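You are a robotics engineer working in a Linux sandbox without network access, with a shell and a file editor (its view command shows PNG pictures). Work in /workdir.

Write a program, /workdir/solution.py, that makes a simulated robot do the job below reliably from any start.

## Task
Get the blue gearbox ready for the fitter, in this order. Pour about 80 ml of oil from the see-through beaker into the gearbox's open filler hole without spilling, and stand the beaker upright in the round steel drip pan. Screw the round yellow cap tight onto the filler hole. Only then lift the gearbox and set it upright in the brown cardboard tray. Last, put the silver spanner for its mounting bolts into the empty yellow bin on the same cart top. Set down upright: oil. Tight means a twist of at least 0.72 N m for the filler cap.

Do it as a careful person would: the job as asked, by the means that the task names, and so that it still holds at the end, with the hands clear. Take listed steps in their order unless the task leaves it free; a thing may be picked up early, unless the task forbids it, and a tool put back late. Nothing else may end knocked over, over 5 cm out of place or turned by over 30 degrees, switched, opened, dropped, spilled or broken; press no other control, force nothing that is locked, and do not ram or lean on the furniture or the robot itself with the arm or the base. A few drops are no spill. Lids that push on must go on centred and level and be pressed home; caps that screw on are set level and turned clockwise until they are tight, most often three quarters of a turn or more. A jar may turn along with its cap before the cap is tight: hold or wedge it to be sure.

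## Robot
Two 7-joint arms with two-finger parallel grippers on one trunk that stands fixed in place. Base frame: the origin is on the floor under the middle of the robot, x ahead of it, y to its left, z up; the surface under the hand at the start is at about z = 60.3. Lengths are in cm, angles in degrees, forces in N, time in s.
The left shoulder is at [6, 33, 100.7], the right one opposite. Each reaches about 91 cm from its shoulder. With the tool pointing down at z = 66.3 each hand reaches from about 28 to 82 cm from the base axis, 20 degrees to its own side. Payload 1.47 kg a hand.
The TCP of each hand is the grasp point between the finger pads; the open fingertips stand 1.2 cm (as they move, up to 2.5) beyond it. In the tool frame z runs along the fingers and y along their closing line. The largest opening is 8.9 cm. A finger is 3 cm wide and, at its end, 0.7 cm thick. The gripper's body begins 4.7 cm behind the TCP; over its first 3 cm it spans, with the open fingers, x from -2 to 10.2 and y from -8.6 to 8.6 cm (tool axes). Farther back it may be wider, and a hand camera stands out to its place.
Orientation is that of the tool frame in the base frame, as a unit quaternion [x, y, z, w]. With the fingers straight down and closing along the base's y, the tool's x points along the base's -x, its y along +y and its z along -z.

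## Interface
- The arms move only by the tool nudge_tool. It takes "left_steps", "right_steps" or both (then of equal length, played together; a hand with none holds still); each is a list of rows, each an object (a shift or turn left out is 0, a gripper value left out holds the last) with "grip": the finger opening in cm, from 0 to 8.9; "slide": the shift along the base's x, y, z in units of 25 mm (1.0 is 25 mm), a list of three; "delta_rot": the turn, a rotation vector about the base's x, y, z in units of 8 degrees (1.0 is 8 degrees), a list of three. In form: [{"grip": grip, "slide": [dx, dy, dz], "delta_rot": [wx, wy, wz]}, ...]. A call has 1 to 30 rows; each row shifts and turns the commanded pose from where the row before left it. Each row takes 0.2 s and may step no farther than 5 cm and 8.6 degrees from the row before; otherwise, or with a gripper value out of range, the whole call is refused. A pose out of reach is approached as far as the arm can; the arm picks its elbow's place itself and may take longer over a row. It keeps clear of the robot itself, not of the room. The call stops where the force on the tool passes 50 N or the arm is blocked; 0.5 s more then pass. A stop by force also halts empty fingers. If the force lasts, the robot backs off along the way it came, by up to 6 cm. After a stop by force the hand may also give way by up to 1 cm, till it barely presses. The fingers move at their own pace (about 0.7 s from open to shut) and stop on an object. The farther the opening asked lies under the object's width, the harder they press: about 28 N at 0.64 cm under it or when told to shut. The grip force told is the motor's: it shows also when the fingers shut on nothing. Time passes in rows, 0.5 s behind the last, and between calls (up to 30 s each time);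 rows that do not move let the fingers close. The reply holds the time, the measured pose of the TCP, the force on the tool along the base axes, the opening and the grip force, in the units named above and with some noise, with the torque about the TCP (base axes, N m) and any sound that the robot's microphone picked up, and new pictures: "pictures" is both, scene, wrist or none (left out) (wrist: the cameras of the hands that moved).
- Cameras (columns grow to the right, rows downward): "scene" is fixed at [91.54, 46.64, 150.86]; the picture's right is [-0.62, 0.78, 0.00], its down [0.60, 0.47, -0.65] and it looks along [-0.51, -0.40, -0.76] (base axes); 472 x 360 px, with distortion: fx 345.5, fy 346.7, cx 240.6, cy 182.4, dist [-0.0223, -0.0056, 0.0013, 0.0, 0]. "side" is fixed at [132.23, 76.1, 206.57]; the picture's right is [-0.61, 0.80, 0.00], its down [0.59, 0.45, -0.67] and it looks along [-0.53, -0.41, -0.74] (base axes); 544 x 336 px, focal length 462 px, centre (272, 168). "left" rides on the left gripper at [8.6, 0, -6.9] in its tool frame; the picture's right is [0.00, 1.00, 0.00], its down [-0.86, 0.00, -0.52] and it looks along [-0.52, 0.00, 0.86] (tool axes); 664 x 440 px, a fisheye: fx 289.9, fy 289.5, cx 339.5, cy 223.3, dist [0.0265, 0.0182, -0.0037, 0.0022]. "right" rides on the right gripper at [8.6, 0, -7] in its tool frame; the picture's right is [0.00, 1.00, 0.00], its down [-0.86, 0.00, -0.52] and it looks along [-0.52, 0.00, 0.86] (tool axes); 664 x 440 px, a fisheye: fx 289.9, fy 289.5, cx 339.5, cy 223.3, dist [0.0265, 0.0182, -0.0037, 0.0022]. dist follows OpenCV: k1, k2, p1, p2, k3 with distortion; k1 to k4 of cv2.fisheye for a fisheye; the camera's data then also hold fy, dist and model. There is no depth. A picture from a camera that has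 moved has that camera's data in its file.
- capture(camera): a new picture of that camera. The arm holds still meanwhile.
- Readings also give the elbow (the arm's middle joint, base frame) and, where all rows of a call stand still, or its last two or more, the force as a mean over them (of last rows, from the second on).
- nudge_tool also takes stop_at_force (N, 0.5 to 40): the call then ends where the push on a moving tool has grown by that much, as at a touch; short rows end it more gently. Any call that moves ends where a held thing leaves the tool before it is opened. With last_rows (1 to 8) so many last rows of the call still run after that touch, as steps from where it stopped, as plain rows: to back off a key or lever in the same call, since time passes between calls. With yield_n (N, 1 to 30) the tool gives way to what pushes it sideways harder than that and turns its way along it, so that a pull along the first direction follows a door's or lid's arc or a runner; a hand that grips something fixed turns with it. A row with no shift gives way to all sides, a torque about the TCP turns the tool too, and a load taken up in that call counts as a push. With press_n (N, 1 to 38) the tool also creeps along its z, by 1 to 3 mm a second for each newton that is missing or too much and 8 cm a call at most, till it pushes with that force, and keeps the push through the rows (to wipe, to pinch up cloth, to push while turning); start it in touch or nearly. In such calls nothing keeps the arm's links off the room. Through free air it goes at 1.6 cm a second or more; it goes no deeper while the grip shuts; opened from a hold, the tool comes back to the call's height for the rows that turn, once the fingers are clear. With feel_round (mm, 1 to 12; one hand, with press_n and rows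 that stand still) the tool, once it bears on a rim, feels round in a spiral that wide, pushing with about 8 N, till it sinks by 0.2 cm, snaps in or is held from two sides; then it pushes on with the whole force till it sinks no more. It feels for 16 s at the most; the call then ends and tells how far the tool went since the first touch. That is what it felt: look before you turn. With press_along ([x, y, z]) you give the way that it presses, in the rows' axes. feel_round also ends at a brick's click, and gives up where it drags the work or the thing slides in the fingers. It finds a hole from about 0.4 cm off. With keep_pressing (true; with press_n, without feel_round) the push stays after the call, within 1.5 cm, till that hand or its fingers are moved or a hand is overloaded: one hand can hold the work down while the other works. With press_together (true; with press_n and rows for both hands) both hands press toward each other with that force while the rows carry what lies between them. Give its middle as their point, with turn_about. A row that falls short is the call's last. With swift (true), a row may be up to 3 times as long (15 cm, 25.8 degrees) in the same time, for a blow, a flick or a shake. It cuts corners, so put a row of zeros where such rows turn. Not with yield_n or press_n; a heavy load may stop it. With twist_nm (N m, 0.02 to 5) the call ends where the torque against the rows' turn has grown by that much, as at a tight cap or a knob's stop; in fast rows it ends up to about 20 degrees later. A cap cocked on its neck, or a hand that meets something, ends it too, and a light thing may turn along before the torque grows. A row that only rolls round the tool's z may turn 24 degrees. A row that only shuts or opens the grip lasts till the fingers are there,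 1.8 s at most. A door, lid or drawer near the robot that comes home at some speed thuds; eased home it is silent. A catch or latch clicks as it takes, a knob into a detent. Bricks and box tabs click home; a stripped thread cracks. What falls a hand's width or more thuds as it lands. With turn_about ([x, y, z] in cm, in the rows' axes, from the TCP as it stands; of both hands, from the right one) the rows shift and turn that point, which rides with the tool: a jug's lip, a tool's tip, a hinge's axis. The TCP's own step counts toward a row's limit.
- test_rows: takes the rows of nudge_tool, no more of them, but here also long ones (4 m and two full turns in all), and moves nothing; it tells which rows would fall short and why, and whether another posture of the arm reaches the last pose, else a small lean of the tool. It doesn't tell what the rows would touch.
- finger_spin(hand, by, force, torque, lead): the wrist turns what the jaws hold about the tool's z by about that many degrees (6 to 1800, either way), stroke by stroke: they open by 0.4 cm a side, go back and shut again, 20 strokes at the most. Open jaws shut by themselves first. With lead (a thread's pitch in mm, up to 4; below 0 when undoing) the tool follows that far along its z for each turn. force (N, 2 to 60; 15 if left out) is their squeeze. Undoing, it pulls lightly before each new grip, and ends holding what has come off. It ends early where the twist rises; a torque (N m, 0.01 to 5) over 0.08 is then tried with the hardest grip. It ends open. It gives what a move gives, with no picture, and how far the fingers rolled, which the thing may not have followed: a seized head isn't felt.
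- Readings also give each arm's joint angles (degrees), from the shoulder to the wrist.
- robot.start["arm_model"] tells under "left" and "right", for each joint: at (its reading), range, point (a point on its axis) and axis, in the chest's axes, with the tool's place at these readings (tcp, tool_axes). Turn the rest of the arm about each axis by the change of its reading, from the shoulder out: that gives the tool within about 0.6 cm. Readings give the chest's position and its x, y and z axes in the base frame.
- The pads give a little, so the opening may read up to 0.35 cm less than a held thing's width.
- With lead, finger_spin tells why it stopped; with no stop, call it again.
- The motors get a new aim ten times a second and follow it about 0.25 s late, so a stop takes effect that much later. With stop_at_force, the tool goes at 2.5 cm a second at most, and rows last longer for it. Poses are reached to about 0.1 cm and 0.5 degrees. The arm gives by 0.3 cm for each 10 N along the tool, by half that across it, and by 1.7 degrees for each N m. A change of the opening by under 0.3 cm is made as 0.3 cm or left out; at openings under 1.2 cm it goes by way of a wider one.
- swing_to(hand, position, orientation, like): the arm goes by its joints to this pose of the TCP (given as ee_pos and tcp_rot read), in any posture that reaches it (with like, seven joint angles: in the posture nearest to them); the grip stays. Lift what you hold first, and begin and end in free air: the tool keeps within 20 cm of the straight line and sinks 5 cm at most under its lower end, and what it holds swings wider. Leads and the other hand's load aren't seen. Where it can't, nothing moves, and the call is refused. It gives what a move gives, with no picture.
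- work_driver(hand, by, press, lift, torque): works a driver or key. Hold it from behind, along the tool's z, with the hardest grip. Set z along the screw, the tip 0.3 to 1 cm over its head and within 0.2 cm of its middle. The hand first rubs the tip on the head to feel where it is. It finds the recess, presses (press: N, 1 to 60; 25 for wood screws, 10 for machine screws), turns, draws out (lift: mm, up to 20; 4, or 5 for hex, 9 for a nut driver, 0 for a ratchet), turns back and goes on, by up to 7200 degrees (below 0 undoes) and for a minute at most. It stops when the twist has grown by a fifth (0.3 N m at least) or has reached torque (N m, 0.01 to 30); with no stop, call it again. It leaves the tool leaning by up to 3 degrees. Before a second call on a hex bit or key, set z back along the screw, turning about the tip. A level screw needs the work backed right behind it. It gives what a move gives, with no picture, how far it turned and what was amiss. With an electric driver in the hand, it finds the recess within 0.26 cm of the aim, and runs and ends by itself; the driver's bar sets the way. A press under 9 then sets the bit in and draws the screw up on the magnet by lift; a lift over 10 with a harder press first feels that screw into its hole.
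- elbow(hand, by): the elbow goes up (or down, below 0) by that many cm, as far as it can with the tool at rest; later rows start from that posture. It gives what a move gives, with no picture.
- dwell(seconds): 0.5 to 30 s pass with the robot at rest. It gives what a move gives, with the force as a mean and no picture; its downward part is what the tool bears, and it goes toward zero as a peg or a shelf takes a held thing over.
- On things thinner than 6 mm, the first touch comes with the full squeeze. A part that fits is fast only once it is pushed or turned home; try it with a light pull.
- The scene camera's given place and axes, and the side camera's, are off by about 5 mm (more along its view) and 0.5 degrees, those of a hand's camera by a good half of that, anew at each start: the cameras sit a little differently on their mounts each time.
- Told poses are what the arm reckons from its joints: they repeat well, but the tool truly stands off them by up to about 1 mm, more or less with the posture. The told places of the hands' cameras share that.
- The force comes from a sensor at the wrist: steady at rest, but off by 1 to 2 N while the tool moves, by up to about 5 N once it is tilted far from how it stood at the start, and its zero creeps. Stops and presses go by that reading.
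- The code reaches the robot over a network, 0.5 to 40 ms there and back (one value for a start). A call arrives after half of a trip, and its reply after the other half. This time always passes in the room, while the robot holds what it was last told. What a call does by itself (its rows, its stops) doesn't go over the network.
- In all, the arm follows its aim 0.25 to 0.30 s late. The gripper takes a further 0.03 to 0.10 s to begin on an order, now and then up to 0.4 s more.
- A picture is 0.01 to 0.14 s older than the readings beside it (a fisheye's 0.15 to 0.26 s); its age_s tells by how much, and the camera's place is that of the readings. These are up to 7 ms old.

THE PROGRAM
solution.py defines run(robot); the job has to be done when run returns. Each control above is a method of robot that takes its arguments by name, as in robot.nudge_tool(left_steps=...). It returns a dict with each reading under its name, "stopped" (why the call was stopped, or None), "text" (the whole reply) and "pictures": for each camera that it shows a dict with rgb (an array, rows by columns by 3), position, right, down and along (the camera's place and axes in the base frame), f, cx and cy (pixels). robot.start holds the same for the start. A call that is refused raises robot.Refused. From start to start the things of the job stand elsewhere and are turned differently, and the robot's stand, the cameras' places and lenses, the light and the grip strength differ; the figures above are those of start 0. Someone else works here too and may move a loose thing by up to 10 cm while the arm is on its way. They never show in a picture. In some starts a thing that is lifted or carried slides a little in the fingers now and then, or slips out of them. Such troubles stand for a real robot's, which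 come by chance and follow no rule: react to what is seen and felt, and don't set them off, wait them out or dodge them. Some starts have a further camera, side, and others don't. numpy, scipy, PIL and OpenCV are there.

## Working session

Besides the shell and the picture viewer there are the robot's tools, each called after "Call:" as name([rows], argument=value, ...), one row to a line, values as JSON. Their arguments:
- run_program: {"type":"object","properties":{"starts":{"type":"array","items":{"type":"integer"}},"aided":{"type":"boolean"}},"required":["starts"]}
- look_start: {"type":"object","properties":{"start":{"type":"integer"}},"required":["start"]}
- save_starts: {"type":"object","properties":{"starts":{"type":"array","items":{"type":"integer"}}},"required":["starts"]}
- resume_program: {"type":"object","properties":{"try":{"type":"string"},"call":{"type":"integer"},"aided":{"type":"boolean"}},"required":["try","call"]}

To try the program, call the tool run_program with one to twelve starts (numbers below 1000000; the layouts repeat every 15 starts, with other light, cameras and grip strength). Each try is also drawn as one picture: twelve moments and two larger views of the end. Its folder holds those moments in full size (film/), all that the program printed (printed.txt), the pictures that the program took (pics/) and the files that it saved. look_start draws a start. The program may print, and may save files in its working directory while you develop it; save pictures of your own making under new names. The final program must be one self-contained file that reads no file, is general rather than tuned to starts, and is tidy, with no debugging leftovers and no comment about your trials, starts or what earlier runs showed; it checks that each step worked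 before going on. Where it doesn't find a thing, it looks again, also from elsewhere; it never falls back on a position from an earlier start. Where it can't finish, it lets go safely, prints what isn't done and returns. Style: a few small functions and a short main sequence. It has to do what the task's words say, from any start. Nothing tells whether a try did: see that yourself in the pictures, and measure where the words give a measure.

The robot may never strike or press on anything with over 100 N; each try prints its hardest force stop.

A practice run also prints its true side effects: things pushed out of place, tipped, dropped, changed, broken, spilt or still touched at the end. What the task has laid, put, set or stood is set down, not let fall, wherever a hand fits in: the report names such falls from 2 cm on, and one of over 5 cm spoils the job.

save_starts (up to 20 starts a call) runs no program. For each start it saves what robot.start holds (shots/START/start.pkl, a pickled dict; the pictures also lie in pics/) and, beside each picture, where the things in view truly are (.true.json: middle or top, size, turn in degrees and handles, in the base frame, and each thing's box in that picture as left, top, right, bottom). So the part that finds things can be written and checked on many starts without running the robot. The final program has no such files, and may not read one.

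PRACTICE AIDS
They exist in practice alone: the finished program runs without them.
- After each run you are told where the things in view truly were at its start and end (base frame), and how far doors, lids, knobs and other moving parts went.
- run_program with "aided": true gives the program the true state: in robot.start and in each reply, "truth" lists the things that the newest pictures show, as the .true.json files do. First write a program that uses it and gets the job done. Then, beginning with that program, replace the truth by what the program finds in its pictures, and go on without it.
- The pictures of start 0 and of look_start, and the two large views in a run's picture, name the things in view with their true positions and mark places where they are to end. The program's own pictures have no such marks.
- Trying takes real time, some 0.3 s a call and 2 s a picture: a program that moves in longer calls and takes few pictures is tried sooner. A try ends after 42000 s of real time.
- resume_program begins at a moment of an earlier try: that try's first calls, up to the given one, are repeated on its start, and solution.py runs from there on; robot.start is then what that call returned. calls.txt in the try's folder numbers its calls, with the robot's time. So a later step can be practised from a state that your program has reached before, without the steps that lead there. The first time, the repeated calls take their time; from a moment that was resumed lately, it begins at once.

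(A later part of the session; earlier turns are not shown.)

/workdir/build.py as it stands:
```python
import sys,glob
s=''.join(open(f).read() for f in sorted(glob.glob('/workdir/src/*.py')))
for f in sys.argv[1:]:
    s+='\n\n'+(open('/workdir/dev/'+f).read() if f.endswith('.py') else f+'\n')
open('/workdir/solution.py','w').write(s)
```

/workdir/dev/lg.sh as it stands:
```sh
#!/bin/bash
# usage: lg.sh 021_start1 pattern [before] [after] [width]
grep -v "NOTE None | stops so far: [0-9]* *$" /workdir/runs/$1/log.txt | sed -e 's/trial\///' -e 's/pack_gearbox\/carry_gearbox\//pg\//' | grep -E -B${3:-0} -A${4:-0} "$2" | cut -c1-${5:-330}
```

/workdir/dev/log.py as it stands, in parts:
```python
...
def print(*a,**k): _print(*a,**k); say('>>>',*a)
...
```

```bash
cd /workdir; for s in 5 12 9; do echo == $s; dev/lg.sh 021_start$s "pg/haul|pg/land|pack_gearbox/carry_gearbox " 0 0 300 | grep -v "^--" | sed -e 's/ r[0-9]* / /' ; done
```

```text
== 5
#204 t365 pack_gearbox/carry_gearbox  | L5 [41.0 -1.6 66.1 -9.1 44.8 -23.9] F[0.4 0.8 -0.3] T[-0.1 0.0 -0.11] w3.75 g0.1 q[36 62 18 135 22 -69 20] | R5 [50.3 -3.5 72.5 80.2 40.1 0.0] F[-0.2 0.9 0.1] T[-0.16 -0.06 -0.03] w8.88 g0.2 q[-27 52 52 131 12 -3 -86]
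#206 t368 pack_gearbox/carry_gearbox  | L1 [41.0 -1.9 66.3 -9.4 45.1 -24.1] F[-0.8 -3.2 2.0] T[0.16 -0.04 0.07] w2.37 g28.0 q[36 62 18 134 22 -69 20] | R1 [50.2 -3.5 72.6 80.2 40.2 -0.1] F[0.3 1.6 0.1] T[-0.15 -0.05 -0.04] w6.33 g27.4 q[-27 52 52 131 12 -3 -86]
#207 t370 pg/haul/move  | L5 [40.7 -1.6 72.7 -11.5 44.5 -23.8] F[-2.1 -5.1 -5.4] T[0.08 0.02 -0.28] w2.37 g27.8 q[33 47 21 144 23 -63 18] | R5 [50.0 -3.6 78.9 77.9 39.9 0.7] F[2.1 6.7 -16.9] T[-0.18 0.2 -0.37] w6.33 g27.4 q[-33 42 60 135 15 2 -79]
#208 t370 pg/haul/move  | L1 [40.9 -1.6 73.3 -11.3 44.5 -23.9] F[-2.6 -4.5 -5.0] T[0.1 -0.04 -0.3] w2.37 g28.0 q[33 46 22 145 24 -62 18] | R1 [50.2 -3.5 79.5 78.2 40.0 0.8] F[3.4 6.3 -17.3] T[-0.31 0.25 -0.27] w6.33 g26.6 q[-34 41 61 134 15 4 -79]
#209 t373 pg/haul/move  | L11 [56.8 1.1 73.1 -19.1 44.1 -24.0] F[-3.0 -3.1 -6.6] T[-0.06 0.1 -0.35] w2.37 g28.0 q[12 49 17 127 -8 -40 17] | R11 [65.7 -2.1 79.2 70.7 39.6 1.1] F[3.1 5.6 -15.7] T[-0.11 0.13 -0.28] w6.33 g27.9 q[-13 50 41 101 14 16 -72]
#210 t376 pg/haul/move  | L9 [68.7 3.1 73.1 -25.4 43.9 -23.8] F[-3.8 -2.0 -7.5] T[-0.03 -0.03 -0.26] w2.37 g27.6 q[-8 62 29 101 -32 -17 17] | R9 [77.3 -1.0 79.2 64.3 39.5 1.2] F[4.0 4.1 -14.4] T[-0.07 0.32 -0.29] w6.33 g27.4 q[1 65 30 65 10 29 -62]
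#215 t381 pg/land/move  | L10 [68.6 3.1 67.4 -25.4 44.0 -23.9] F[-3.9 -2.3 -7.2] T[-0.08 -0.04 -0.33] w2.37 g28.4 q[-6 71 27 95 -33 -20 15] | R10 [77.2 -1.0 73.4 64.4 39.5 1.1] F[4.3 4.1 -14.5] T[0.0 0.34 -0.17] w6.33 g27.4 q[2 72 31 62 9 26 -65]
#217 t383 pg/land  | L2 [68.7 3.2 67.1 -25.4 43.9 -23.8] F[-1.7 -2.6 -8.0] T[0.04 0.09 -0.37] w2.37 g28.1 q[-6 71 27 95 -33 -20 15] | R2 [77.3 -1.0 73.2 64.5 39.7 1.0] F[1.8 3.9 -11.7] T[-0.04 0.27 -0.19] w6.33 g27.3 q[2 73 31 62 9 26 -65]
#219 t385 pg/land  | L2 [68.8 3.2 67.0 -25.5 44.1 -23.6] F[-0.5 -1.9 -5.9] T[0.04 0.03 -0.32] w2.37 g28.3 q[-5 72 27 94 -33 -20 15] | R2 [77.4 -1.0 73.2 64.7 39.9 0.7] F[0.0 3.4 -12.9] T[-0.08 0.31 -0.06] w6.33 g27.4 q[2 73 31 61 9 26 -66]
#221 t387 pg/land  | L2 [69.1 3.2 66.9 -25.4 44.4 -23.2] F[0.7 -2.1 -6.3] T[0.17 -0.11 -0.28] w2.37 g28.3 q[-5 72 27 94 -33 -21 14] | R2 [77.6 -0.9 73.1 64.7 40.2 0.5] F[-3.6 2.4 -7.5] T[-0.06 0.21 -0.06] w6.33 g27.7 q[2 74 31 61 9 26 -66]
#223 t389 pg/land  | L2 [69.1 3.2 66.8 -25.5 44.5 -23.1] F[1.0 -2.2 -5.4] T[0.22 -0.18 -0.31] w2.37 g27.7 q[-5 72 26 94 -32 -21 14] | R2 [77.6 -0.9 73.0 64.6 40.4 0.2] F[-4.9 2.2 -5.2] T[-0.09 0.12 -0.02] w6.33 g26.9 q[2 74 32 61 9 25 -66]
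#225 t391 pg/land  | L1 [69.2 3.2 66.7 -25.5 44.6 -23.0] F[1.5 -2.1 -3.8] T[0.26 -0.17 -0.36] w2.37 g27.8 q[-5 72 26 93 -32 -21 14] | R1 [77.6 -0.9 73.0 64.6 40.6 -0.1] F[-6.6 1.4 -2.7] T[-0.12 0.06 0.1] w6.33 g27.9 q[2 74 32 61 9 25 -66]
#227 t392 pg/land  | L1 [69.2 3.3 66.7 -25.4 44.6 -23.2] F[-1.2 -1.5 -0.7] T[0.28 -0.08 -0.29] w2.37 g27.8 q[-5 72 26 93 -32 -21 14] | R1 [77.7 -0.9 73.0 64.6 40.6 -0.1] F[-4.6 2.2 -2.1] T[-0.14 0.14 0.08] w6.33 g27.3 q[2 74 32 61 9 25 -66]
#229 t394 pg/land  | L1 [69.2 3.3 66.7 -25.4 44.6 -23.2] F[-0.5 -2.0 -1.6] T[0.1 -0.06 -0.13] w2.37 g28.0 q[-5 72 27 93 -33 -21 14] | R1 [77.7 -0.9 73.0 64.6 40.5 -0.1] F[-5.7 2.0 -0.6] T[-0.21 0.15 0.04] w6.33 g27.5 q[2 74 32 61 9 25 -66]
#231 t397 pack_gearbox/carry_gearbox  | L1 [69.2 3.4 66.7 -25.1 45.2 -23.7] F[0.2 0.8 -0.4] T[-0.11 -0.01 -0.08] w3.81 g0.1 q[-5 73 27 93 -32 -22 14] | R1 [77.7 -0.9 73.0 64.7 40.7 -0.1] F[0.0 1.0 -0.5] T[-0.11 -0.06 -0.04] w8.88 g0.1 q[2 74 32 61 9 25 -66]
#232 t399 pack_gearbox/carry_gearbox  | L6 [67.6 5.1 68.6 -25.0 45.2 -23.6] F[-0.1 0.8 -0.3] T[-0.11 -0.03 -0.04] w3.81 g0.1 q[-7 67 26 101 -32 -24 15] | R6 [76.8 -2.8 74.4 64.5 40.5 -0.1] F[0.2 1.3 -0.4] T[-0.15 -0.04 -0.04] w8.88 g0.1 q[-2 69 33 69 9 23 -68]
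#233 t402 pack_gearbox/carry_gearbox  | L13 [67.7 5.1 87.6 -25.1 45.2 -23.7] F[-0.1 0.8 -0.4] T[-0.11 -0.05 -0.05] w3.81 g0.0 q[-22 43 44 113 -33 -8 21] | R13 [76.9 -2.8 93.5 64.6 40.5 -0.1] F[-0.1 0.9 -0.3] T[-0.12 -0.07 -0.05] w8.88 g0.0 q[-3 50 33 70 10 38 -58]
== 12
#204 t361 pack_gearbox/carry_gearbox  | L5 [42.3 -21.9 72.4 -88.9 39.8 -0.2] F[0.2 0.8 -0.6] T[-0.13 0.02 -0.03] w8.88 g0.1 q[56 65 -25 76 -91 -45 71] | R5 [42.6 -30.9 66.4 -89.1 -18.0 0.1] F[-0.3 0.7 0.1] T[-0.12 -0.06 0.01] w3.76 g0.0 q[-20 29 19 143 42 13 44]
#206 t364 pack_gearbox/carry_gearbox  | L1 [42.4 -21.9 72.6 -88.8 39.9 0.2] F[-0.7 1.8 2.4] T[-0.1 -0.1 0.17] w6.36 g27.3 q[56 64 -25 77 -90 -44 70] | R1 [42.4 -30.9 66.4 -89.1 -18.1 -0.1] F[-2.7 0.0 1.3] T[-0.09 0.3 0.15] w2.36 g27.8 q[-20 29 19 144 42 14 44]
#207 t365 pg/haul/move  | L2 [42.4 -21.5 74.2 -87.9 39.4 0.3] F[0.0 5.1 -11.9] T[-0.31 -0.19 -0.03] w6.36 g27.3 q[57 61 -26 79 -92 -44 72] | R2 [42.6 -31.1 68.9 -88.4 -17.4 0.1] F[-0.4 -3.5 -9.9] T[-0.46 -0.19 0.0] w2.36 g27.8 q[-18 23 16 145 39 18 48]
#208 t366 pg/haul/move  | L1 [42.4 -21.8 74.9 -87.9 39.4 0.3] F[0.4 5.8 -12.3] T[-0.37 -0.21 -0.08] w6.36 g27.4 q[58 61 -26 79 -93 -44 74] | R1 [42.5 -31.5 69.8 -88.4 -17.5 0.0] F[-0.2 -4.1 -10.5] T[-0.36 -0.12 0.05] w2.36 g27.2 q[-18 21 16 146 38 19 48]
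#209 t369 pg/haul/move  | L12 [46.9 -20.5 75.3 -58.2 38.9 0.3] F[0.2 2.2 -20.0] T[0.22 -0.19 0.01] w6.36 g26.7 q[64 53 -29 93 -79 -25 84] | R12 [51.9 -28.8 70.1 -58.4 -17.9 0.1] F[-0.2 -1.5 -2.1] T[-0.05 -0.08 0.05] w2.36 g27.9 q[-10 33 10 120 16 37 44]
#210 t372 pg/haul/move  | L12 [51.7 -18.9 75.0 -29.4 38.9 0.6] F[-3.5 1.5 -17.7] T[0.07 -0.02 -0.14] w6.36 g27.0 q[58 48 -15 95 -70 3 91] | R12 [60.0 -23.6 69.7 -29.9 -18.1 0.3] F[3.8 -0.1 -3.6] T[-0.02 0.04 0.0] w2.36 g28.2 q[-3 49 11 91 3 55 33]
#211 t374 pg/haul/move  | L12 [56.7 -17.5 75.0 0.2 38.8 0.4] F[-3.4 -2.2 -17.0] T[0.36 0.12 0.02] w6.36 g27.2 q[58 54 -11 83 -50 29 95] | R12 [66.2 -17.5 69.8 -0.4 -18.3 0.3] F[4.0 2.7 -4.1] T[-0.22 0.06 -0.17] w2.36 g27.9 q[7 69 13 53 -8 77 16]
#212 t376 pg/land/move  | L3 [56.7 -17.5 73.4 0.2 38.8 0.4] F[-2.9 -1.8 -17.0] T[0.24 0.15 0.0] w6.36 g26.8 q[58 56 -11 82 -51 28 96] | R3 [66.2 -17.5 68.2 -0.4 -18.2 0.4] F[3.4 2.2 -4.0] T[-0.1 0.03 -0.15] w2.36 g28.0 q[7 71 12 52 -8 76 16]
#214 t378 pg/land  | L3 [56.7 -17.5 73.3 0.3 38.8 0.1] F[-4.7 -0.2 -10.8] T[0.16 0.3 0.02] w6.36 g26.9 q[58 56 -11 82 -51 28 97] | R3 [66.3 -17.6 68.1 -0.3 -18.1 0.3] F[5.5 2.3 -4.7] T[-0.1 -0.02 -0.23] w2.36 g27.7 q[7 71 12 52 -8 75 16]
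#216 t380 pg/land  | L2 [56.8 -17.6 73.2 0.4 38.8 0.1] F[-4.2 0.3 -6.2] T[0.27 0.42 0.06] w6.36 g26.9 q[58 56 -11 81 -51 28 96] | R2 [66.4 -17.6 67.9 -0.3 -18.2 0.3] F[6.8 1.8 -3.3] T[-0.11 0.15 -0.18] w2.36 g27.9 q[7 71 12 52 -8 76 16]
#218 t382 pg/land  | L1 [57.0 -17.6 73.2 0.4 38.9 0.2] F[-3.9 0.5 -5.0] T[0.35 0.38 0.06] w6.36 g26.8 q[58 57 -11 81 -51 28 96] | R1 [66.4 -17.6 67.8 -0.2 -18.2 0.3] F[6.4 1.0 -3.2] T[0.03 0.16 -0.19] w2.36 g28.5 q[7 72 12 51 -8 76 16]
#220 t384 pg/land  | L1 [57.0 -17.6 73.2 0.5 39.2 0.3] F[-3.3 0.5 -3.0] T[0.49 0.38 0.04] w6.36 g26.8 q[58 57 -12 81 -51 28 96] | R1 [66.4 -17.6 67.8 -0.2 -18.1 0.4] F[7.5 1.2 -3.1] T[-0.09 0.14 -0.17] w2.36 g27.7 q[7 72 12 51 -8 76 16]
#222 t385 pg/land  | L1 [57.1 -17.6 73.2 0.3 39.2 0.2] F[-3.0 0.7 -1.8] T[0.43 0.38 0.03] w6.36 g27.3 q[58 57 -12 81 -51 28 96] | R1 [66.5 -17.6 67.6 -0.2 -18.1 0.4] F[8.2 1.2 -2.7] T[-0.02 0.15 -0.16] w2.36 g27.6 q[7 72 12 51 -8 76 16]
#224 t387 pg/land  | L1 [57.1 -17.6 73.0 0.4 39.2 -0.0] F[0.4 -0.5 1.1] T[0.29 0.29 0.12] w6.36 g27.2 q[58 57 -12 81 -51 28 97] | R1 [66.4 -17.6 67.3 -0.2 -18.1 0.3] F[5.3 1.0 -2.4] T[-0.09 0.07 -0.13] w2.36 g27.5 q[7 72 12 51 -8 75 16]
#226 t389 pg/land  | L1 [57.1 -17.6 73.0 0.4 39.2 0.4] F[2.8 -2.8 0.1] T[0.37 0.29 0.2] w6.36 g27.0 q[58 57 -12 81 -51 28 96] | R1 [66.3 -17.6 67.2 -0.2 -18.4 0.3] F[2.6 0.7 -1.6] T[-0.01 0.2 -0.2] w2.36 g28.1 q[7 72 12 51 -8 75 16]
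#228 t391 pg/land  | L1 [57.1 -17.6 73.0 0.3 39.2 0.4] F[1.8 -1.7 0.4] T[0.37 0.27 0.07] w6.36 g27.2 q[58 57 -12 81 -51 28 96] | R1 [66.2 -17.6 67.1 -0.4 -18.4 0.4] F[3.6 2.2 -2.6] T[0.03 0.16 -0.24] w2.36 g27.7 q[7 72 12 51 -8 75 16]
#230 t393 pg/land  | L1 [57.1 -17.6 73.0 0.3 39.2 0.5] F[2.7 -2.5 -1.2] T[0.37 0.23 0.01] w6.36 g27.0 q[58 57 -12 81 -51 28 96] | R1 [66.2 -17.6 67.0 -0.3 -18.5 0.4] F[3.1 2.6 -1.3] T[-0.05 0.25 -0.2] w2.36 g28.2 q[7 72 12 51 -8 75 16]
#232 t396 pack_gearbox/carry_gearbox  | L1 [56.8 -17.5 72.9 0.3 39.0 0.8] F[0.3 0.0 0.4] T[0.03 0.08 0.0] w8.88 g0.2 q[58 57 -12 81 -51 28 96] | R1 [66.0 -17.5 67.0 -0.4 -18.5 0.5] F[0.0 0.4 0.2] T[-0.04 -0.03 0.03] w3.8 g0.1 q[7 72 12 52 -7 75 16]
#233 t397 pack_gearbox/carry_gearbox  | L6 [55.2 -17.6 75.0 0.3 39.6 -0.1] F[0.7 0.0 0.3] T[0.02 0.12 0.01] w8.88 g0.0 q[60 52 -13 86 -52 28 99] | R6 [67.1 -17.8 69.5 0.1 -17.9 0.4] F[-0.4 0.3 0.5] T[-0.04 -0.08 0.02] w3.8 g0.1 q[7 72 12 48 -7 79 15]
#234 t400 pack_gearbox/carry_gearbox  | L13 [55.2 -17.6 90.4 0.3 39.5 -0.2] F[0.5 0.0 0.0] T[0.01 0.07 -0.01] w8.88 g0.1 q[58 36 -7 88 -44 39 84] | R13 [67.1 -17.7 86.0 0.1 -17.9 0.4] F[-0.1 0.7 0.1] T[-0.09 -0.03 0.03] w3.8 g0.0 q[5 61 19 41 -11 97 18]
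#265 t443 pack_gearbox/carry_gearbox  | L6 [57.3 -17.4 72.4 -51.4 54.9 -0.2] F[0.1 0.8 -0.3] T[-0.09 -0.02 -0.08] w8.88 g0.2 q[22 66 29 98 5 -33 -34] | R6 [56.7 -29.0 66.2 -91.6 -31.9 11.9] F[0.0 1.0 0.1] T[-0.17 -0.01 0.01] w3.8 g0.0 q[-47 54 41 123 10 11 59]
#267 t446 pack_gearbox/carry_gearbox  | L1 [57.2 -17.4 72.5 -51.4 54.8 -0.0] F[-2.3 2.0 0.3] T[-0.08 -0.01 -0.09] w6.36 g28.0 q[22 66 29 98 4 -33 -34] | R1 [56.7 -29.0 66.2 -91.2 -31.6 12.0] F[-1.0 0.6 0.2] T[-0.24 -0.04 0.35] w1.76 g27.8 q[-46 54 41 123 10 11 58]
#268 t448 pg/haul/move  | L5 [57.3 -17.3 79.3 -51.8 54.7 -0.8] F[1.1 2.4 -14.1] T[-0.37 0.22 -0.25] w6.36 g27.4 q[20 55 30 104 7 -28 -33] | R5 [56.8 -29.0 73.4 -91.3 -31.4 12.0] F[-0.6 -1.0 -8.1] T[-0.37 -0.1 0.13] w1.76 g27.5 q[-51 42 47 127 13 17 61]
#269 t448 pg/haul/move  | L1 [57.2 -17.4 79.5 -51.4 54.8 -0.5] F[1.0 2.3 -14.0] T[-0.27 0.17 -0.2] w6.36 g28.0 q[22 54 29 104 8 -29 -33] | R1 [56.7 -29.1 73.5 -90.8 -31.5 12.3] F[-0.5 -1.4 -7.8] T[-0.38 -0.07 0.21] w1.76 g27.8 q[-52 42 47 127 13 18 61]
#270 t451 pg/haul/move  | L8 [68.1 -14.1 79.5 -50.9 54.9 -0.3] F[1.1 3.2 -13.3] T[-0.33 0.14 -0.17] w6.36 g27.5 q[13 63 32 87 -1 -15 -34] | R8 [67.8 -25.8 73.5 -90.2 -31.3 12.3] F[-1.1 -1.1 -8.8] T[-0.5 -0.1 0.13] w1.76 g27.8 q[-34 52 38 101 8 27 70]
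#271 t453 pg/haul/move  | L8 [78.9 -10.9 79.4 -50.2 54.7 -0.3] F[0.7 3.7 -13.3] T[-0.23 0.17 -0.21] w6.36 g27.5 q[12 79 37 54 -5 5 -40] | R8 [78.8 -22.6 73.4 -89.5 -31.3 12.1] F[-1.0 -2.0 -8.2] T[-0.49 -0.13 0.14] w1.76 g28.1 q[-16 70 31 61 5 45 76]
#276 t458 pg/land/move  | L10 [79.0 -11.0 73.5 -50.1 54.8 -0.3] F[0.8 4.0 -13.5] T[-0.16 0.15 -0.28] w6.36 g28.0 q[15 90 40 44 -6 5 -45] | R10 [78.8 -22.7 67.6 -89.5 -31.2 12.2] F[-0.8 -2.5 -7.9] T[-0.46 -0.06 0.23] w1.76 g27.9 q[-14 78 30 55 5 43 73]
#278 t460 pg/land  | L2 [79.0 -10.9 73.2 -50.1 54.8 -0.2] F[1.1 3.3 -11.1] T[-0.14 0.23 -0.3] w6.36 g27.2 q[15 90 40 43 -6 5 -45] | R2 [78.8 -22.7 67.2 -89.4 -31.3 12.2] F[-0.8 -2.1 -8.7] T[-0.46 -0.06 0.23] w1.76 g27.9 q[-14 79 30 54 5 43 73]
#280 t462 pg/land  | L2 [79.0 -11.0 73.0 -50.0 54.7 -0.0] F[0.4 1.7 -6.1] T[0.0 0.3 -0.31] w6.36 g27.4 q[16 91 40 41 -6 6 -45] | R2 [78.8 -22.6 66.9 -89.5 -31.5 12.1] F[-0.2 -2.8 -7.9] T[-0.24 -0.09 0.2] w1.76 g28.0 q[-14 79 30 54 5 43 73]
#282 t464 pg/land  | L2 [79.0 -11.0 72.9 -50.0 54.7 0.5] F[0.3 -0.1 -1.4] T[0.16 0.09 -0.32] w6.36 g27.1 q[16 91 40 41 -6 6 -45] | R2 [78.8 -22.6 66.7 -89.7 -31.5 12.2] F[-1.1 -1.5 -6.9] T[-0.27 -0.12 0.12] w1.76 g28.0 q[-14 79 30 54 5 43 73]
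#284 t466 pg/land  | L1 [79.0 -11.0 72.9 -49.9 54.9 0.5] F[-0.1 -0.4 0.8] T[0.16 0.0 -0.33] w6.36 g28.0 q[16 91 40 41 -6 5 -45] | R1 [78.8 -22.6 66.7 -89.7 -31.5 12.2] F[-1.8 -0.6 -2.7] T[-0.34 -0.18 0.23] w1.76 g27.8 q[-14 80 30 54 5 43 73]
#286 t469 pack_gearbox/carry_gearbox  | L1 [79.0 -11.0 72.9 -49.9 54.9 0.5] F[0.3 0.6 -0.2] T[-0.06 0.01 -0.09] w8.88 g0.1 q[16 91 40 41 -6 5 -45] | R1 [78.8 -22.5 66.7 -89.5 -31.6 12.4] F[-0.3 1.2 0.1] T[-0.19 -0.05 -0.01] w3.84 g0.0 q[-14 80 30 54 5 43 73]
#287 t470 pack_gearbox/carry_gearbox  | L6 [77.5 -9.1 74.4 -49.8 55.2 0.2] F[0.5 0.8 -0.1] T[-0.07 0.03 -0.12] w8.88 g0.0 q[8 82 40 60 -7 -2 -44] | R6 [78.3 -24.2 68.8 -89.7 -32.2 12.0] F[-0.2 0.9 -0.1] T[-0.14 -0.05 -0.01] w3.84 g0.1 q[-17 76 31 58 6 43 72]
#288 t474 pack_gearbox/carry_gearbox  | L13 [77.5 -9.1 93.3 -49.9 55.2 0.1] F[0.5 0.7 -0.2] T[-0.08 0.02 -0.12] w8.88 g0.1 q[7 57 35 71 -2 7 -34] | R13 [78.2 -24.2 87.9 -89.9 -32.1 12.1] F[-0.4 0.8 -0.2] T[-0.12 -0.07 -0.02] w3.84 g0.1 q[-19 55 31 63 9 56 79]
== 9
#205 t349 pack_gearbox/carry_gearbox  | L5 [35.0 -4.5 66.3 3.6 33.9 -0.3] F[-0.1 0.9 -0.4] T[-0.11 -0.08 -0.07] w3.74 g0.0 q[63 55 15 112 93 -45 -24] | R5 [46.4 -3.9 72.5 164.0 40.0 -0.0] F[-0.2 0.4 0.1] T[-0.11 -0.03 0.04] w8.89 g0.2 q[-11 63 48 88 -16 74 -127]
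#207 t352 pack_gearbox/carry_gearbox  | L1 [34.9 -4.6 66.3 3.7 33.8 -0.3] F[-0.1 0.1 0.0] T[-0.11 -0.04 -0.17] w1.79 g27.8 q[63 55 15 112 93 -45 -24] | R1 [46.4 -3.9 72.5 164.0 40.0 -0.0] F[0.0 0.4 0.0] T[-0.09 0.0 0.02] w6.36 g27.7 q[-11 63 48 88 -15 74 -127]
#208 t353 pg/haul/move  | L5 [34.9 -4.6 73.2 3.6 33.9 -0.0] F[-1.0 0.2 -3.5] T[-0.06 0.06 -0.08] w1.79 g28.0 q[59 45 19 114 102 -47 -36] | R5 [46.5 -3.9 79.4 164.0 39.9 -0.2] F[1.0 1.2 -18.3] T[0.0 -0.09 -0.04] w6.36 g27.6 q[-14 56 52 89 -12 79 -126]
#209 t354 pg/haul/move  | L1 [34.9 -4.6 73.3 4.2 33.6 0.0] F[-2.2 1.2 -3.9] T[-0.13 -0.01 -0.03] w1.79 g27.8 q[59 45 20 113 103 -48 -36] | R1 [46.5 -3.8 79.5 164.5 40.0 -0.3] F[2.0 -0.1 -18.1] T[0.02 -0.07 0.03] w6.36 g27.4 q[-13 56 52 89 -12 80 -126]
#210 t358 pg/haul/move  | L15 [46.1 -2.8 73.3 -32.2 33.4 -0.2] F[-2.0 0.3 -3.5] T[-0.02 0.0 -0.2] w1.79 g27.8 q[36 36 17 133 42 -27 -29] | R15 [55.9 -9.1 79.4 128.0 40.3 -0.1] F[1.7 0.9 -18.2] T[0.02 -0.19 0.0] w6.36 g27.7 q[-25 55 49 92 -1 63 -112]
#211 t360 pg/haul/move  | L11 [57.2 -3.0 73.4 -59.2 33.7 -0.2] F[-2.5 -0.1 -4.2] T[0.08 0.07 -0.14] w1.79 g28.2 q[5 46 29 116 6 -6 -43] | R11 [63.1 -13.0 79.6 101.1 40.2 -0.3] F[1.9 0.4 -17.7] T[0.05 -0.29 -0.14] w6.36 g27.7 q[-29 53 46 95 6 48 -101]
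#212 t363 pg/haul/move  | L11 [69.4 -5.2 73.3 -86.5 33.5 -0.4] F[-2.9 0.6 -4.8] T[0.04 0.06 -0.24] w1.79 g27.6 q[2 71 38 65 -6 38 -69] | R11 [70.1 -16.8 79.4 74.0 40.3 -0.1] F[2.4 0.1 -16.8] T[0.08 -0.41 -0.09] w6.36 g27.3 q[-28 52 43 96 13 30 -87]
#217 t369 pg/land/move  | L11 [69.5 -5.2 67.2 -86.6 33.8 -0.3] F[-1.1 0.2 -4.5] T[0.13 0.16 -0.04] w1.79 g27.4 q[4 80 38 59 -7 36 -72] | R11 [70.1 -16.8 73.4 73.9 40.1 -0.0] F[0.9 0.1 -17.0] T[0.05 -0.37 -0.13] w6.36 g27.8 q[-26 60 41 93 12 26 -90]
#219 t371 pg/land  | L3 [69.4 -5.2 67.0 -86.6 33.8 -0.4] F[-0.6 1.1 -6.7] T[0.09 0.08 -0.06] w1.79 g28.3 q[4 80 38 59 -7 36 -72] | R3 [70.1 -16.8 73.1 74.0 40.1 0.2] F[0.5 0.0 -9.9] T[-0.03 -0.06 -0.01] w6.36 g27.6 q[-26 60 40 93 11 26 -90]
#221 t373 pg/land  | L2 [69.5 -5.2 66.8 -86.8 34.0 -0.5] F[-1.3 2.7 -6.9] T[0.03 0.16 -0.16] w1.79 g28.4 q[4 80 38 59 -7 36 -72] | R2 [70.1 -16.7 73.0 73.8 39.7 0.0] F[2.3 1.1 -4.7] T[-0.19 -0.02 -0.13] w6.36 g27.9 q[-26 60 40 93 11 26 -89]
#223 t374 pg/land  | L1 [69.5 -5.2 66.7 -86.6 34.0 -0.5] F[-2.1 3.3 -4.3] T[0.07 0.12 -0.12] w1.79 g28.0 q[4 80 38 59 -7 36 -72] | R1 [70.2 -16.6 73.0 73.9 39.8 0.2] F[0.9 2.5 0.7] T[-0.22 0.02 -0.14] w6.36 g28.1 q[-26 60 40 93 11 26 -89]
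#225 t376 pg/land  | L1 [69.5 -5.2 66.7 -86.7 34.0 -0.3] F[-3.0 4.4 -2.7] T[0.02 0.07 -0.17] w1.79 g27.8 q[4 80 38 58 -7 36 -72] | R1 [70.2 -16.7 73.0 73.6 39.7 0.2] F[1.3 2.7 1.6] T[-0.13 0.07 -0.21] w6.36 g27.4 q[-26 60 40 93 11 26 -89]
#227 t378 pg/land  | L1 [69.5 -5.2 66.7 -86.8 34.0 -0.2] F[-4.4 4.6 -0.4] T[0.05 0.15 -0.32] w1.79 g27.6 q[4 80 38 58 -7 36 -72] | R1 [70.2 -16.7 73.0 73.7 40.0 0.3] F[4.2 3.8 -0.4] T[-0.09 0.09 -0.26] w6.36 g27.5 q[-26 60 40 93 11 26 -89]
#229 t381 pack_gearbox/carry_gearbox  | L1 [69.5 -5.4 66.7 -87.0 34.0 -0.2] F[0.1 0.4 0.2] T[-0.03 0.0 0.0] w3.74 g0.1 q[5 81 38 58 -7 36 -73] | R1 [70.0 -16.9 73.0 73.3 39.9 0.4] F[-0.2 0.3 -0.1] T[-0.03 -0.06 -0.02] w8.85 g0.2 q[-26 60 40 93 12 26 -89]
#230 t383 pack_gearbox/carry_gearbox  | L6 [69.4 -3.6 68.8 -86.4 34.0 -0.3] F[0.3 0.6 0.1] T[-0.07 0.01 -0.03] w3.74 g0.0 q[1 76 38 65 -6 35 -72] | R6 [69.5 -18.6 74.8 74.2 40.2 -0.0] F[-0.1 0.4 -0.1] T[-0.04 -0.04 -0.01] w8.85 g0.1 q[-30 57 42 96 12 28 -90]
#231 t386 pack_gearbox/carry_gearbox  | L13 [69.5 -3.6 87.9 -86.4 34.1 -0.2] F[0.2 0.5 -0.1] T[-0.06 0.01 -0.02] w3.74 g0.0 q[-3 56 42 70 -3 48 -65] | R13 [69.5 -18.6 93.9 74.2 40.2 -0.0] F[-0.2 0.0 0.0] T[0.01 -0.06 -0.01] w8.85 g0.1 q[-35 38 48 94 15 45 -80]
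```

```bash
cd /workdir; sed -n 120,132p runs/021_start1/calls.txt | cut -c1-200; sed -n 236,242p runs/021_start10/calls.txt | cut -c1-200; dev/lg.sh 021_start1 "tighten_cap " 0 0 170 | head -30; dev/lg.sh 021_start7 "Could not set the gearbox" 8 0 330; dev/lg.sh 021_start6 "Could not set up" 30 0 200 | grep -E "TRUTH|FIT" | cut -c1-120 | tail -4
```

```text
120 203.0 s nudge_tool
121 204.7 s nudge_tool
122 211.1 s nudge_tool
123 217.5 s nudge_tool
124 218.8 s nudge_tool
125 224.6 s nudge_tool
126 230.4 s nudge_tool
127 232.1 s nudge_tool
128 234.5 s nudge_tool
129 235.5 s nudge_tool
130 237.0 s nudge_tool
131 238.0 s dwell
132 238.1 s capture
236 427.7 s dwell
237 427.7 s capture
238 428.4 s nudge_tool
239 429.2 s nudge_tool
240 430.1 s nudge_tool
241 432.0 s nudge_tool
242 433.3 s nudge_tool
#161 t279 r3 tighten_cap  | L3 [45.7 -5.8 73.2 -20.2 0.1 0.0] F[-0.3 -0.8 0.3] T[0.04 -0.01 0.39] w6.38 g28.5 q[17 41 30 107 -30 40 44]
--
#162 t280 r3 tighten_cap  | L3 [45.7 -5.8 73.2 -21.4 0.1 0.0] F[-0.3 -0.5 0.5] T[0.02 -0.01 0.47] w6.38 g27.8 q[17 41 30 107 -30 40 43]
--
#163 t281 r3 tighten_cap  | L3 [45.7 -5.8 73.2 -22.1 0.1 0.0] F[-0.3 -0.3 0.5] T[0.02 -0.03 0.49] w6.38 g27.8 q[17 41 30 107 -31 40 42]
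--
#164 t282 r3 tighten_cap  | L3 [45.7 -5.8 73.2 -23.3 0.1 0.0] F[-0.1 -0.3 0.3] T[0.02 -0.03 0.55] w6.38 g27.7 q[17 41 30 106 -31 40 41]
--
#165 t284 r3 tighten_cap  | L3 [45.7 -5.8 73.2 -24.0 0.1 0.0] F[-0.2 -0.3 0.4] T[0.04 -0.03 0.6] w6.38 g28.2 q[16 41 30 106 -31 40 41]
--
#166 t285 r3 tighten_cap  | L3 [45.7 -5.8 73.2 -25.0 0.1 0.0] F[-0.4 -0.3 0.3] T[0.05 -0.05 0.59] w6.38 g27.5 q[16 42 30 106 -31 40 40]
--
#167 t286 r3 tighten_cap  | L3 [45.7 -5.8 73.2 -25.8 0.1 0.0] F[-0.3 -0.4 0.4] T[0.04 -0.03 0.66] w6.38 g27.9 q[16 42 30 106 -31 40 39]
--
#168 t287 r3 tighten_cap  | L3 [45.7 -5.8 73.2 -26.6 0.1 0.0] F[-0.5 -0.4 0.4] T[0.03 -0.03 0.72] w6.38 g27.9 q[16 42 31 106 -31 40 38]
--
#169 t288 r3 tighten_cap  | L3 [45.7 -5.8 73.2 -27.8 0.1 0.0] F[-0.3 -0.5 0.5] T[0.04 -0.03 0.74] w6.38 g27.9 q[16 42 31 106 -32 40 37]
--
#170 t289 r3 tighten_cap  | L3 [45.7 -5.8 73.2 -28.7 0.1 0.0] F[-0.1 0.0 0.4] T[0.02 -0.02 0.79] w6.38 g28.0 q[15 42 32 106 -33 41 37]
--
#171 t291 r3 tighten_cap  | L3 [45.7 -5.8 73.2 -29.5 0.1 0.0] F[1.9 1.0 0.5] T[0.01 -0.01 0.85] w6.38 g27.5 q[15 42 32 106 -33 41 37]
--
#172 t292 r3 tighten_cap  | L3 [45.7 -5.8 73.2 -30.4 0.1 -0.1] F[2.2 1.0 0.4] T[0.02 0.0 0.89] w6.38 g28.1 q[14 42 33 106 -33 41 36]
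  REFINE capped gearbox pg/approach/in_place/refine v44 z78 err [-0.06 -0.02  0.05] share 0.83
#190 t349 r4 pg/approach  | L9 [35.2 -3.0 79.3 -76.9 20.3 -0.2] F[1.1 0.2 1.1] T[0.03 0.16 -0.05] w8.83 g0.0 q[23 12 28 144 27 8 -54] | R9 [40.3 -13.9 71.6 -77.4 -32.2 -47.7] F[-0.9 0.0 0.2] T[-0.04 -0.1 -0.07] w3.76 g0.1 q[-25 56 40 106 2 72 105]
  REFINE capped gearbox pg/approach/in_place/refine v46 z72 err [-0.04 -0.03 -0.07] share 0.82
#195 t354 r3 pg/approach  | L6 [35.2 -3.0 75.3 -76.9 20.0 0.2] F[1.3 0.4 1.0] T[-0.01 0.19 -0.06] w8.83 g0.0 q[25 20 27 143 26 1 -54] | R6 [40.4 -14.0 67.7 -77.2 -31.8 -48.2] F[-1.0 0.1 0.3] T[-0.05 -0.11 -0.06] w3.76 g0.1 q[-22 61 37 103 0 70 104]
  REFINE capped gearbox pg/approach/in_place/refine v48 z68 err [-0.06 -0.1   0.8 ] share 0.80
#200 t357 r2 pg/approach  | L3 [35.0 -3.1 75.3 -76.4 20.0 0.1] F[1.0 0.2 1.0] T[0.02 0.15 -0.04] w8.83 g0.1 q[25 20 26 144 26 0 -54] | R3 [40.5 -13.9 67.8 -75.7 -32.3 -48.2] F[-3.2 0.9 3.9] T[-0.08 0.0 -0.09] w3.84 g2.4 q[-21 62 36 101 0 71 104]
#201 t358 r2 pack_gearbox/carry_gearbox  | L6 [35.2 -3.3 74.9 -76.4 19.9 0.2] F[0.8 0.3 1.1] T[0.01 0.13 -0.04] w8.83 g0.1 q[26 21 26 143 26 0 -54] | R6 [40.4 -13.9 67.7 -75.7 -32.3 -48.1] F[-3.0 0.9 1.9] T[-0.06 -0.06 -0.1] w3.8 g1.2 q[-21 62 36 102 0 71 104]
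   NOTE stopped in row 3 (right hand): the force on the tool changed by as much as was asked; the commanded pose now lies on the row's line, as far along as the tool got | stopped in row 3 (right hand): the force on the tool changed by as much as was asked; the commanded pose now lies on the row's line, as far along as the tool 
>>> Could not set the gearbox in the tray: a move was stopped: stopped in row 3 (right hand): the force on the tool changed by as much as was asked; the commanded pose now lies on the row's line, as far along as the tool got
  FIT calibrate_cameras/fit_outline (array([48.33, -7.02,  1.06, -1.71,  0.57, -3.13, -2.68,  0.04]), array([0.75, 0.24,
  FIT calibrate_cameras/fit_outline (array([48.2 , -7.09,  1.51, -0.86,  0.55, -1.03, -3.43, -0.87]), array([0.81, 0.24,
  FIT calibrate_cameras/fit_outline (array([48.24, -6.5 ,  0.87,  0.98,  0.77,  2.24,  0.44, -5.91]), array([0.75, 0.3 ,
  FIT calibrate_cameras/fit_outline (array([48.33, -6.8 ,  1.07,  1.1 ,  0.77,  2.48, -2.09, -0.02]), array([0.81, 0.28,
```

```bash
cd /workdir; cat > dev/x5.py <<'EOF'
def run(robot):
    r=robot.start
    R=lambda r,h:Rotation.from_quat(r[h+'_tcp_rot']).as_matrix()
    def tail(t): return ' '.join(t.split('\n'))[-400:]
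    print('keys',[k for k in r if 'model' in k or k=='clock'],r['clock'])
    if r['clock']>400:
        adv={h:[{'slide':(R(r,h)[:,2]*.5/2.5).tolist()}]*6 for h in ('left','right')}
        for hs in (['left'],['right'],['left','right']):
            t=robot.test_rows(**{h+'_steps':adv[h] for h in hs}); print(hs,{k:v for k,v in t.items() if k not in('pictures',)})
        for h in ('left','right'):
            x=robot.nudge_tool(**{h+'_steps':adv[h]}); print(h,x[h+'_ee_pos'],x[h+'_joint angles'],x[h+'_elbow'],tail(x['text']))
    else:
        t=np.linspace(0,1,30); a=140*np.diff(t*t*(3-2*t))
        x=robot.nudge_tool(right_steps=[{'delta_rot':[0,0,-d/8]} for d in a],press_n=10,twist_nm=.25,pictures='both')
        print(x['right_ee_pos'],x['right_force'],x['right_torque'],x['stopped'],[ (q['name'],q.get('centre'),q.get('yaw')) for q in x['truth'] if 'gear' in q['name'] or 'cap' in q['name']])
EOF
python3 build.py x5.py
```

```text
(no output)
```

Call:
resume_program(try="021_start1", call=127, aided=true)

```text
start 1: the program ran to its end; ended at 234 s after 1 calls; force stops 1, the hardest at 85 N; side effects: gearbox/cap is still touched; picture: runs/022_start1/film.png
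truly, at the start (base frame, cm): oil beaker middle [42.4, 8.6, 66.3], turned -176.0 degrees; worm gearbox middle [43.1, -7.4, 66.2], turned 175.0 degrees; wash beaker top [30.4, 19.0, 60.7], turned -90.0 degrees; kit tray top [72.9, -2.5, 60.7], turned 76.0 degrees; spanner middle [42.5, 29.0, 60.7], turned 97.0 degrees; parts bin middle [72.4, 31.7, 66.8], turned -163.0 degrees; filler cap middle [51.4, -23.0, 61.1], turned -90.0 degrees
truly, at the end (base frame, cm): oil beaker middle [30.1, 19.0, 66.7], turned 161.0 degrees; worm gearbox middle [44.8, -9.0, 66.2], turned -158.0 degrees; wash beaker top [30.4, 19.0, 60.7], turned -90.0 degrees; kit tray top [72.9, -2.5, 60.7], turned 76.0 degrees; spanner middle [42.5, 29.0, 60.7], turned 97.0 degrees; parts bin middle [72.4, 31.7, 66.8], turned -163.0 degrees; filler cap middle [45.7, -5.8, 71.7], turned 146.0 degrees; kit tray middle [72.9, -2.5, 62.8], turned 76.0 degrees; cleaning pan middle [30.4, 19.0, 63.3], turned -90.0 degrees; tool cart first drawer middle [66.2, 7.0, 47.5], slid to 0.0 (shut 0.0, open 46.0)
truly, parts that move: tool cart first drawer slides from 0 (shut) to 460 (open) mm: 0 at the start, 0 to 0 on the way, 0 at the end
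keys ['clock', 'arm_model'] 232.1
[45.21, -5.51, 72.39] [3.4, 0.7, -1.1] [0.11, -0.02, 0.05] stopped in row 10 (right hand): the force on the tool passed its limit at 85 N (the readings are from after the stop); the commanded pose is now the measured one [('worm gearbox', [44.8, -9.0, 66.2], -158.0), ('filler cap', [45.7, -5.8, 71.7], 146.0)]
```

Call:
resume_program(try="021_start10", call=238, aided=true)

```text
start 10: the program ran to its end; ended at 431 s after 5 calls; force stops 0; side effects: gearbox was dragged, not carried; picture: runs/023_start10/film.png
truly, at the start (base frame, cm): oil beaker middle [43.3, 17.2, 66.3], turned -90.0 degrees; worm gearbox middle [36.5, -7.5, 66.2], turned 56.0 degrees; wash beaker top [30.2, 26.3, 60.7], turned -1.0 degrees; kit tray top [74.1, -22.3, 60.7], turned -176.0 degrees; spanner middle [54.8, 25.8, 60.7], turned -114.0 degrees; parts bin middle [75.4, 17.3, 66.8], turned 168.0 degrees; filler cap middle [55.0, -24.7, 61.1], turned -90.0 degrees; cleaning pan middle [30.2, 26.3, 63.3], turned -1.0 degrees; kit tray middle [74.1, -22.3, 62.8], turned -176.0 degrees
truly, at the end (base frame, cm): oil beaker middle [30.1, 26.2, 66.7], turned -84.0 degrees; worm gearbox middle [44.1, -9.0, 66.2], turned 55.0 degrees; wash beaker top [30.2, 26.3, 60.7], turned -1.0 degrees; kit tray top [74.1, -22.3, 60.7], turned -176.0 degrees; spanner middle [54.8, 25.8, 60.7], turned -114.0 degrees; parts bin middle [75.4, 17.3, 66.8], turned 168.0 degrees; filler cap middle [45.2, -12.2, 71.7], turned 99.0 degrees; kit tray middle [74.1, -22.3, 62.8], turned -176.0 degrees; cleaning pan middle [30.2, 26.3, 63.3], turned -1.0 degrees; tool cart first drawer middle [66.2, 2.0, 47.5], slid to 0.0 (shut 0.0, open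 46.0); cordless drill middle [14.6, 28.0, 53.0], turned -90.0 degrees
truly, parts that move: tool cart first drawer slides from 0 (shut) to 460 (open) mm: 0 at the start, 0 to 0 on the way, 0 at the end; tool cart second drawer slides from 0 (shut) to 460 (open) mm: 0 at the start, 0 to 0 on the way, 0 at the end
m and 0.0 degrees; another posture of the arm reaches the last pose)", 'truth': [{'name': 'oil beaker', 'centre': [30.1, 26.2, 66.7], 'size': [7.2, 6.8, 12.0], 'yaw': -84.0, 'tilt': 0, 'foot_top_z': [60.7, 72.7]}, {'name': 'worm gearbox', 'centre': [44.1, -9.0, 66.2], 'size': [21.0, 16.6, 11.8], 'yaw': 55.0, 'tilt': 0, 'foot_top_z': [60.3, 72.1]}, {'name': 'wash beaker', 'top': [30.2, 26.3, 60.7], 'size': [8.0, 8.0], 'yaw': -1.0}, {'name': 'kit tray', 'top': [74.1, -22.3, 60.7], 'size': [24.4, 18.4], 'yaw': -176.0}, {'name': 'spanner', 'centre': [54.8, 25.8, 60.7], 'size': [20.8, 3.2, 0.8], 'yaw': -114.0, 'tilt': 0, 'foot_top_z': [60.3, 61.1]}, {'name': 'parts bin', 'centre': [75.4, 17.3, 66.8], 'size': [20.0, 27.2, 13.0], 'yaw': 168.0, 'tilt': 0, 'foot_top_z': [60.3, 73.3]}, {'name': 'filler cap', 'centre': [45.2, -12.2, 71.7], 'size': [6.4, 6.4, 1.6], 'yaw': 99.0, 'tilt': 0, 'foot_top_z': [70.9, 72.5]}, {'name': 'kit tray', 'centre': [74.1, -22.3, 62.8], 'size': [26.0, 20.0, 5.0], 'yaw': -176.0, 'tilt': 0, 'foot_top_z': [60.3, 65.3]}, {'name': 'cleaning pan', 'centre': [30.2, 26.3, 63.3], 'size': [12.4, 11.8, 6.0], 'yaw': -1.0, 'tilt': 0, 'foot_top_z': [60.3, 66.3]}, {'name': 'tool cart first drawer', 'centre': [66.2, 2.0, 47.5], 'handles': [[90.6, 2.0, 52.1]], 'moves': 'slides', 'axis': [1.0, 0.0, 0.0], 'now': 0.0, 'shut_open': [0.0, 46.0]}, {'name': 'cordless drill', 'centre': [14.6, 28.0, 53.0], 'size': [18.0, 18.5, 6.0], 'yaw': -90.0, 'tilt': 0, 'foot_top_z':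 [50.0, 56.0]}]}
left [35.03, -6.42, 68.0] [79.3, 56.1, 0.3, 125.5, 64.4, -50.5, -30.0] [11.01, 6.21, 112.68] 287, 0.896, 0.103, -0.323] right_force: [-0.1, 0.3, 0.4] right_torque: [-0.07, -0.03, 0.02] right_gripper_width: 8.87 right_grasp_force: 0.0 right_joint angles: [-27.4, 48.5, 45.2, 108.1, -3.1, 61.9, -127.8] right_elbow: [29.4, -40.9, 117.32] left joints allow a turn about the tool's z of: [0.0, 0.0] chest position: [0.0, 0.0, 100.71] chest axes: [[1.0, 0.0, 0.0], [0.0, 1.0, 0.0], [0.0, 0.0, 1.0]]
right [45.05, -12.14, 72.52] [-26.2, 50.0, 44.4, 111.0, -3.7, 57.4, -127.2] [29.91, -40.71, 116.7] .896, 0.104, -0.324] right_force: [-0.1, 0.2, 0.5] right_torque: [-0.06, -0.06, 0.01] right_gripper_width: 8.87 right_grasp_force: 0.0 right_joint angles: [-26.2, 50.0, 44.4, 111.0, -3.7, 57.4, -127.2] right_elbow: [29.91, -40.71, 116.7] right joints allow a turn about the tool's z of: [340.0, -80.0] chest position: [0.0, 0.0, 100.71] chest axes: [[1.0, 0.0, 0.0], [0.0, 1.0, 0.0], [0.0, 0.0, 1.0]]
```

```bash
cd /workdir; grep -o "\[.left.[^{]*{[^{]\{0,500\}\|\[.right.[^{]*{[^{]\{0,300\}" runs/023_start10/printed.txt | cut -c1-600; ls runs/022_start1 runs/022_start1/pics runs/022_start1/film; python3 - <<'EOF'
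from PIL import Image
import glob
fs=sorted(glob.glob('/workdir/runs/022_start1/pics/*.png')); print(fs)
ims=[Image.open(f).convert('RGB') for f in fs][-4:]
W=Image.new('RGB',(1328,880))
for i,m in enumerate(ims): W.paste(m,((i%2)*664,(i//2)*440))
W.save('/workdir/v/a.png')
EOF
```

```text
['left'] {'stopped': None, 'text': "left hand would fall short: row 1, 2, 3, 4, 5, 6 (row 1: the arm would meet the robot's body; short by 0.5 cm and 0.0 degrees; another posture of the arm reaches the last pose)", 'left hand would fall short': "row 1, 2, 3, 4, 5, 6 (row 1: the arm would meet the robot's body; short by 0.5 cm and 0.0 degrees; another posture of the arm reaches the last pose)", 'truth': [
['right'] {'stopped': None, 'text': 'every row is in reach', 'every row is in reach': '', 'truth': [
['left', 'right'] {'stopped': None, 'text': "left hand would fall short: row 1, 2, 3, 4, 5, 6 (row 1: the arm would meet the robot's body; short by 0.5 cm and 0.0 degrees; another posture of the arm reaches the last pose)", 'left hand would fall short': "row 1, 2, 3, 4, 5, 6 (row 1: the arm would meet the robot's body; short by 0.5 cm and 0.0 degrees; another posture of the arm reaches the last pose)", 'truth': [
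runs/022_start1:
calls.txt
film
film.png
pics
printed.txt
solution.py

runs/022_start1/film:
00_0s.png
01_28s.png
02_44s.png
03_63s.png
04_83s.png
05_96s.png
06_117s.png
07_132s.png
08_161s.png
09_191s.png
10_217s.png
11_234s.png

runs/022_start1/pics:
156_right.json
156_right.png
156_scene.json
156_scene.png
['/workdir/runs/022_start1/pics/156_right.png', '/workdir/runs/022_start1/pics/156_scene.png']
```

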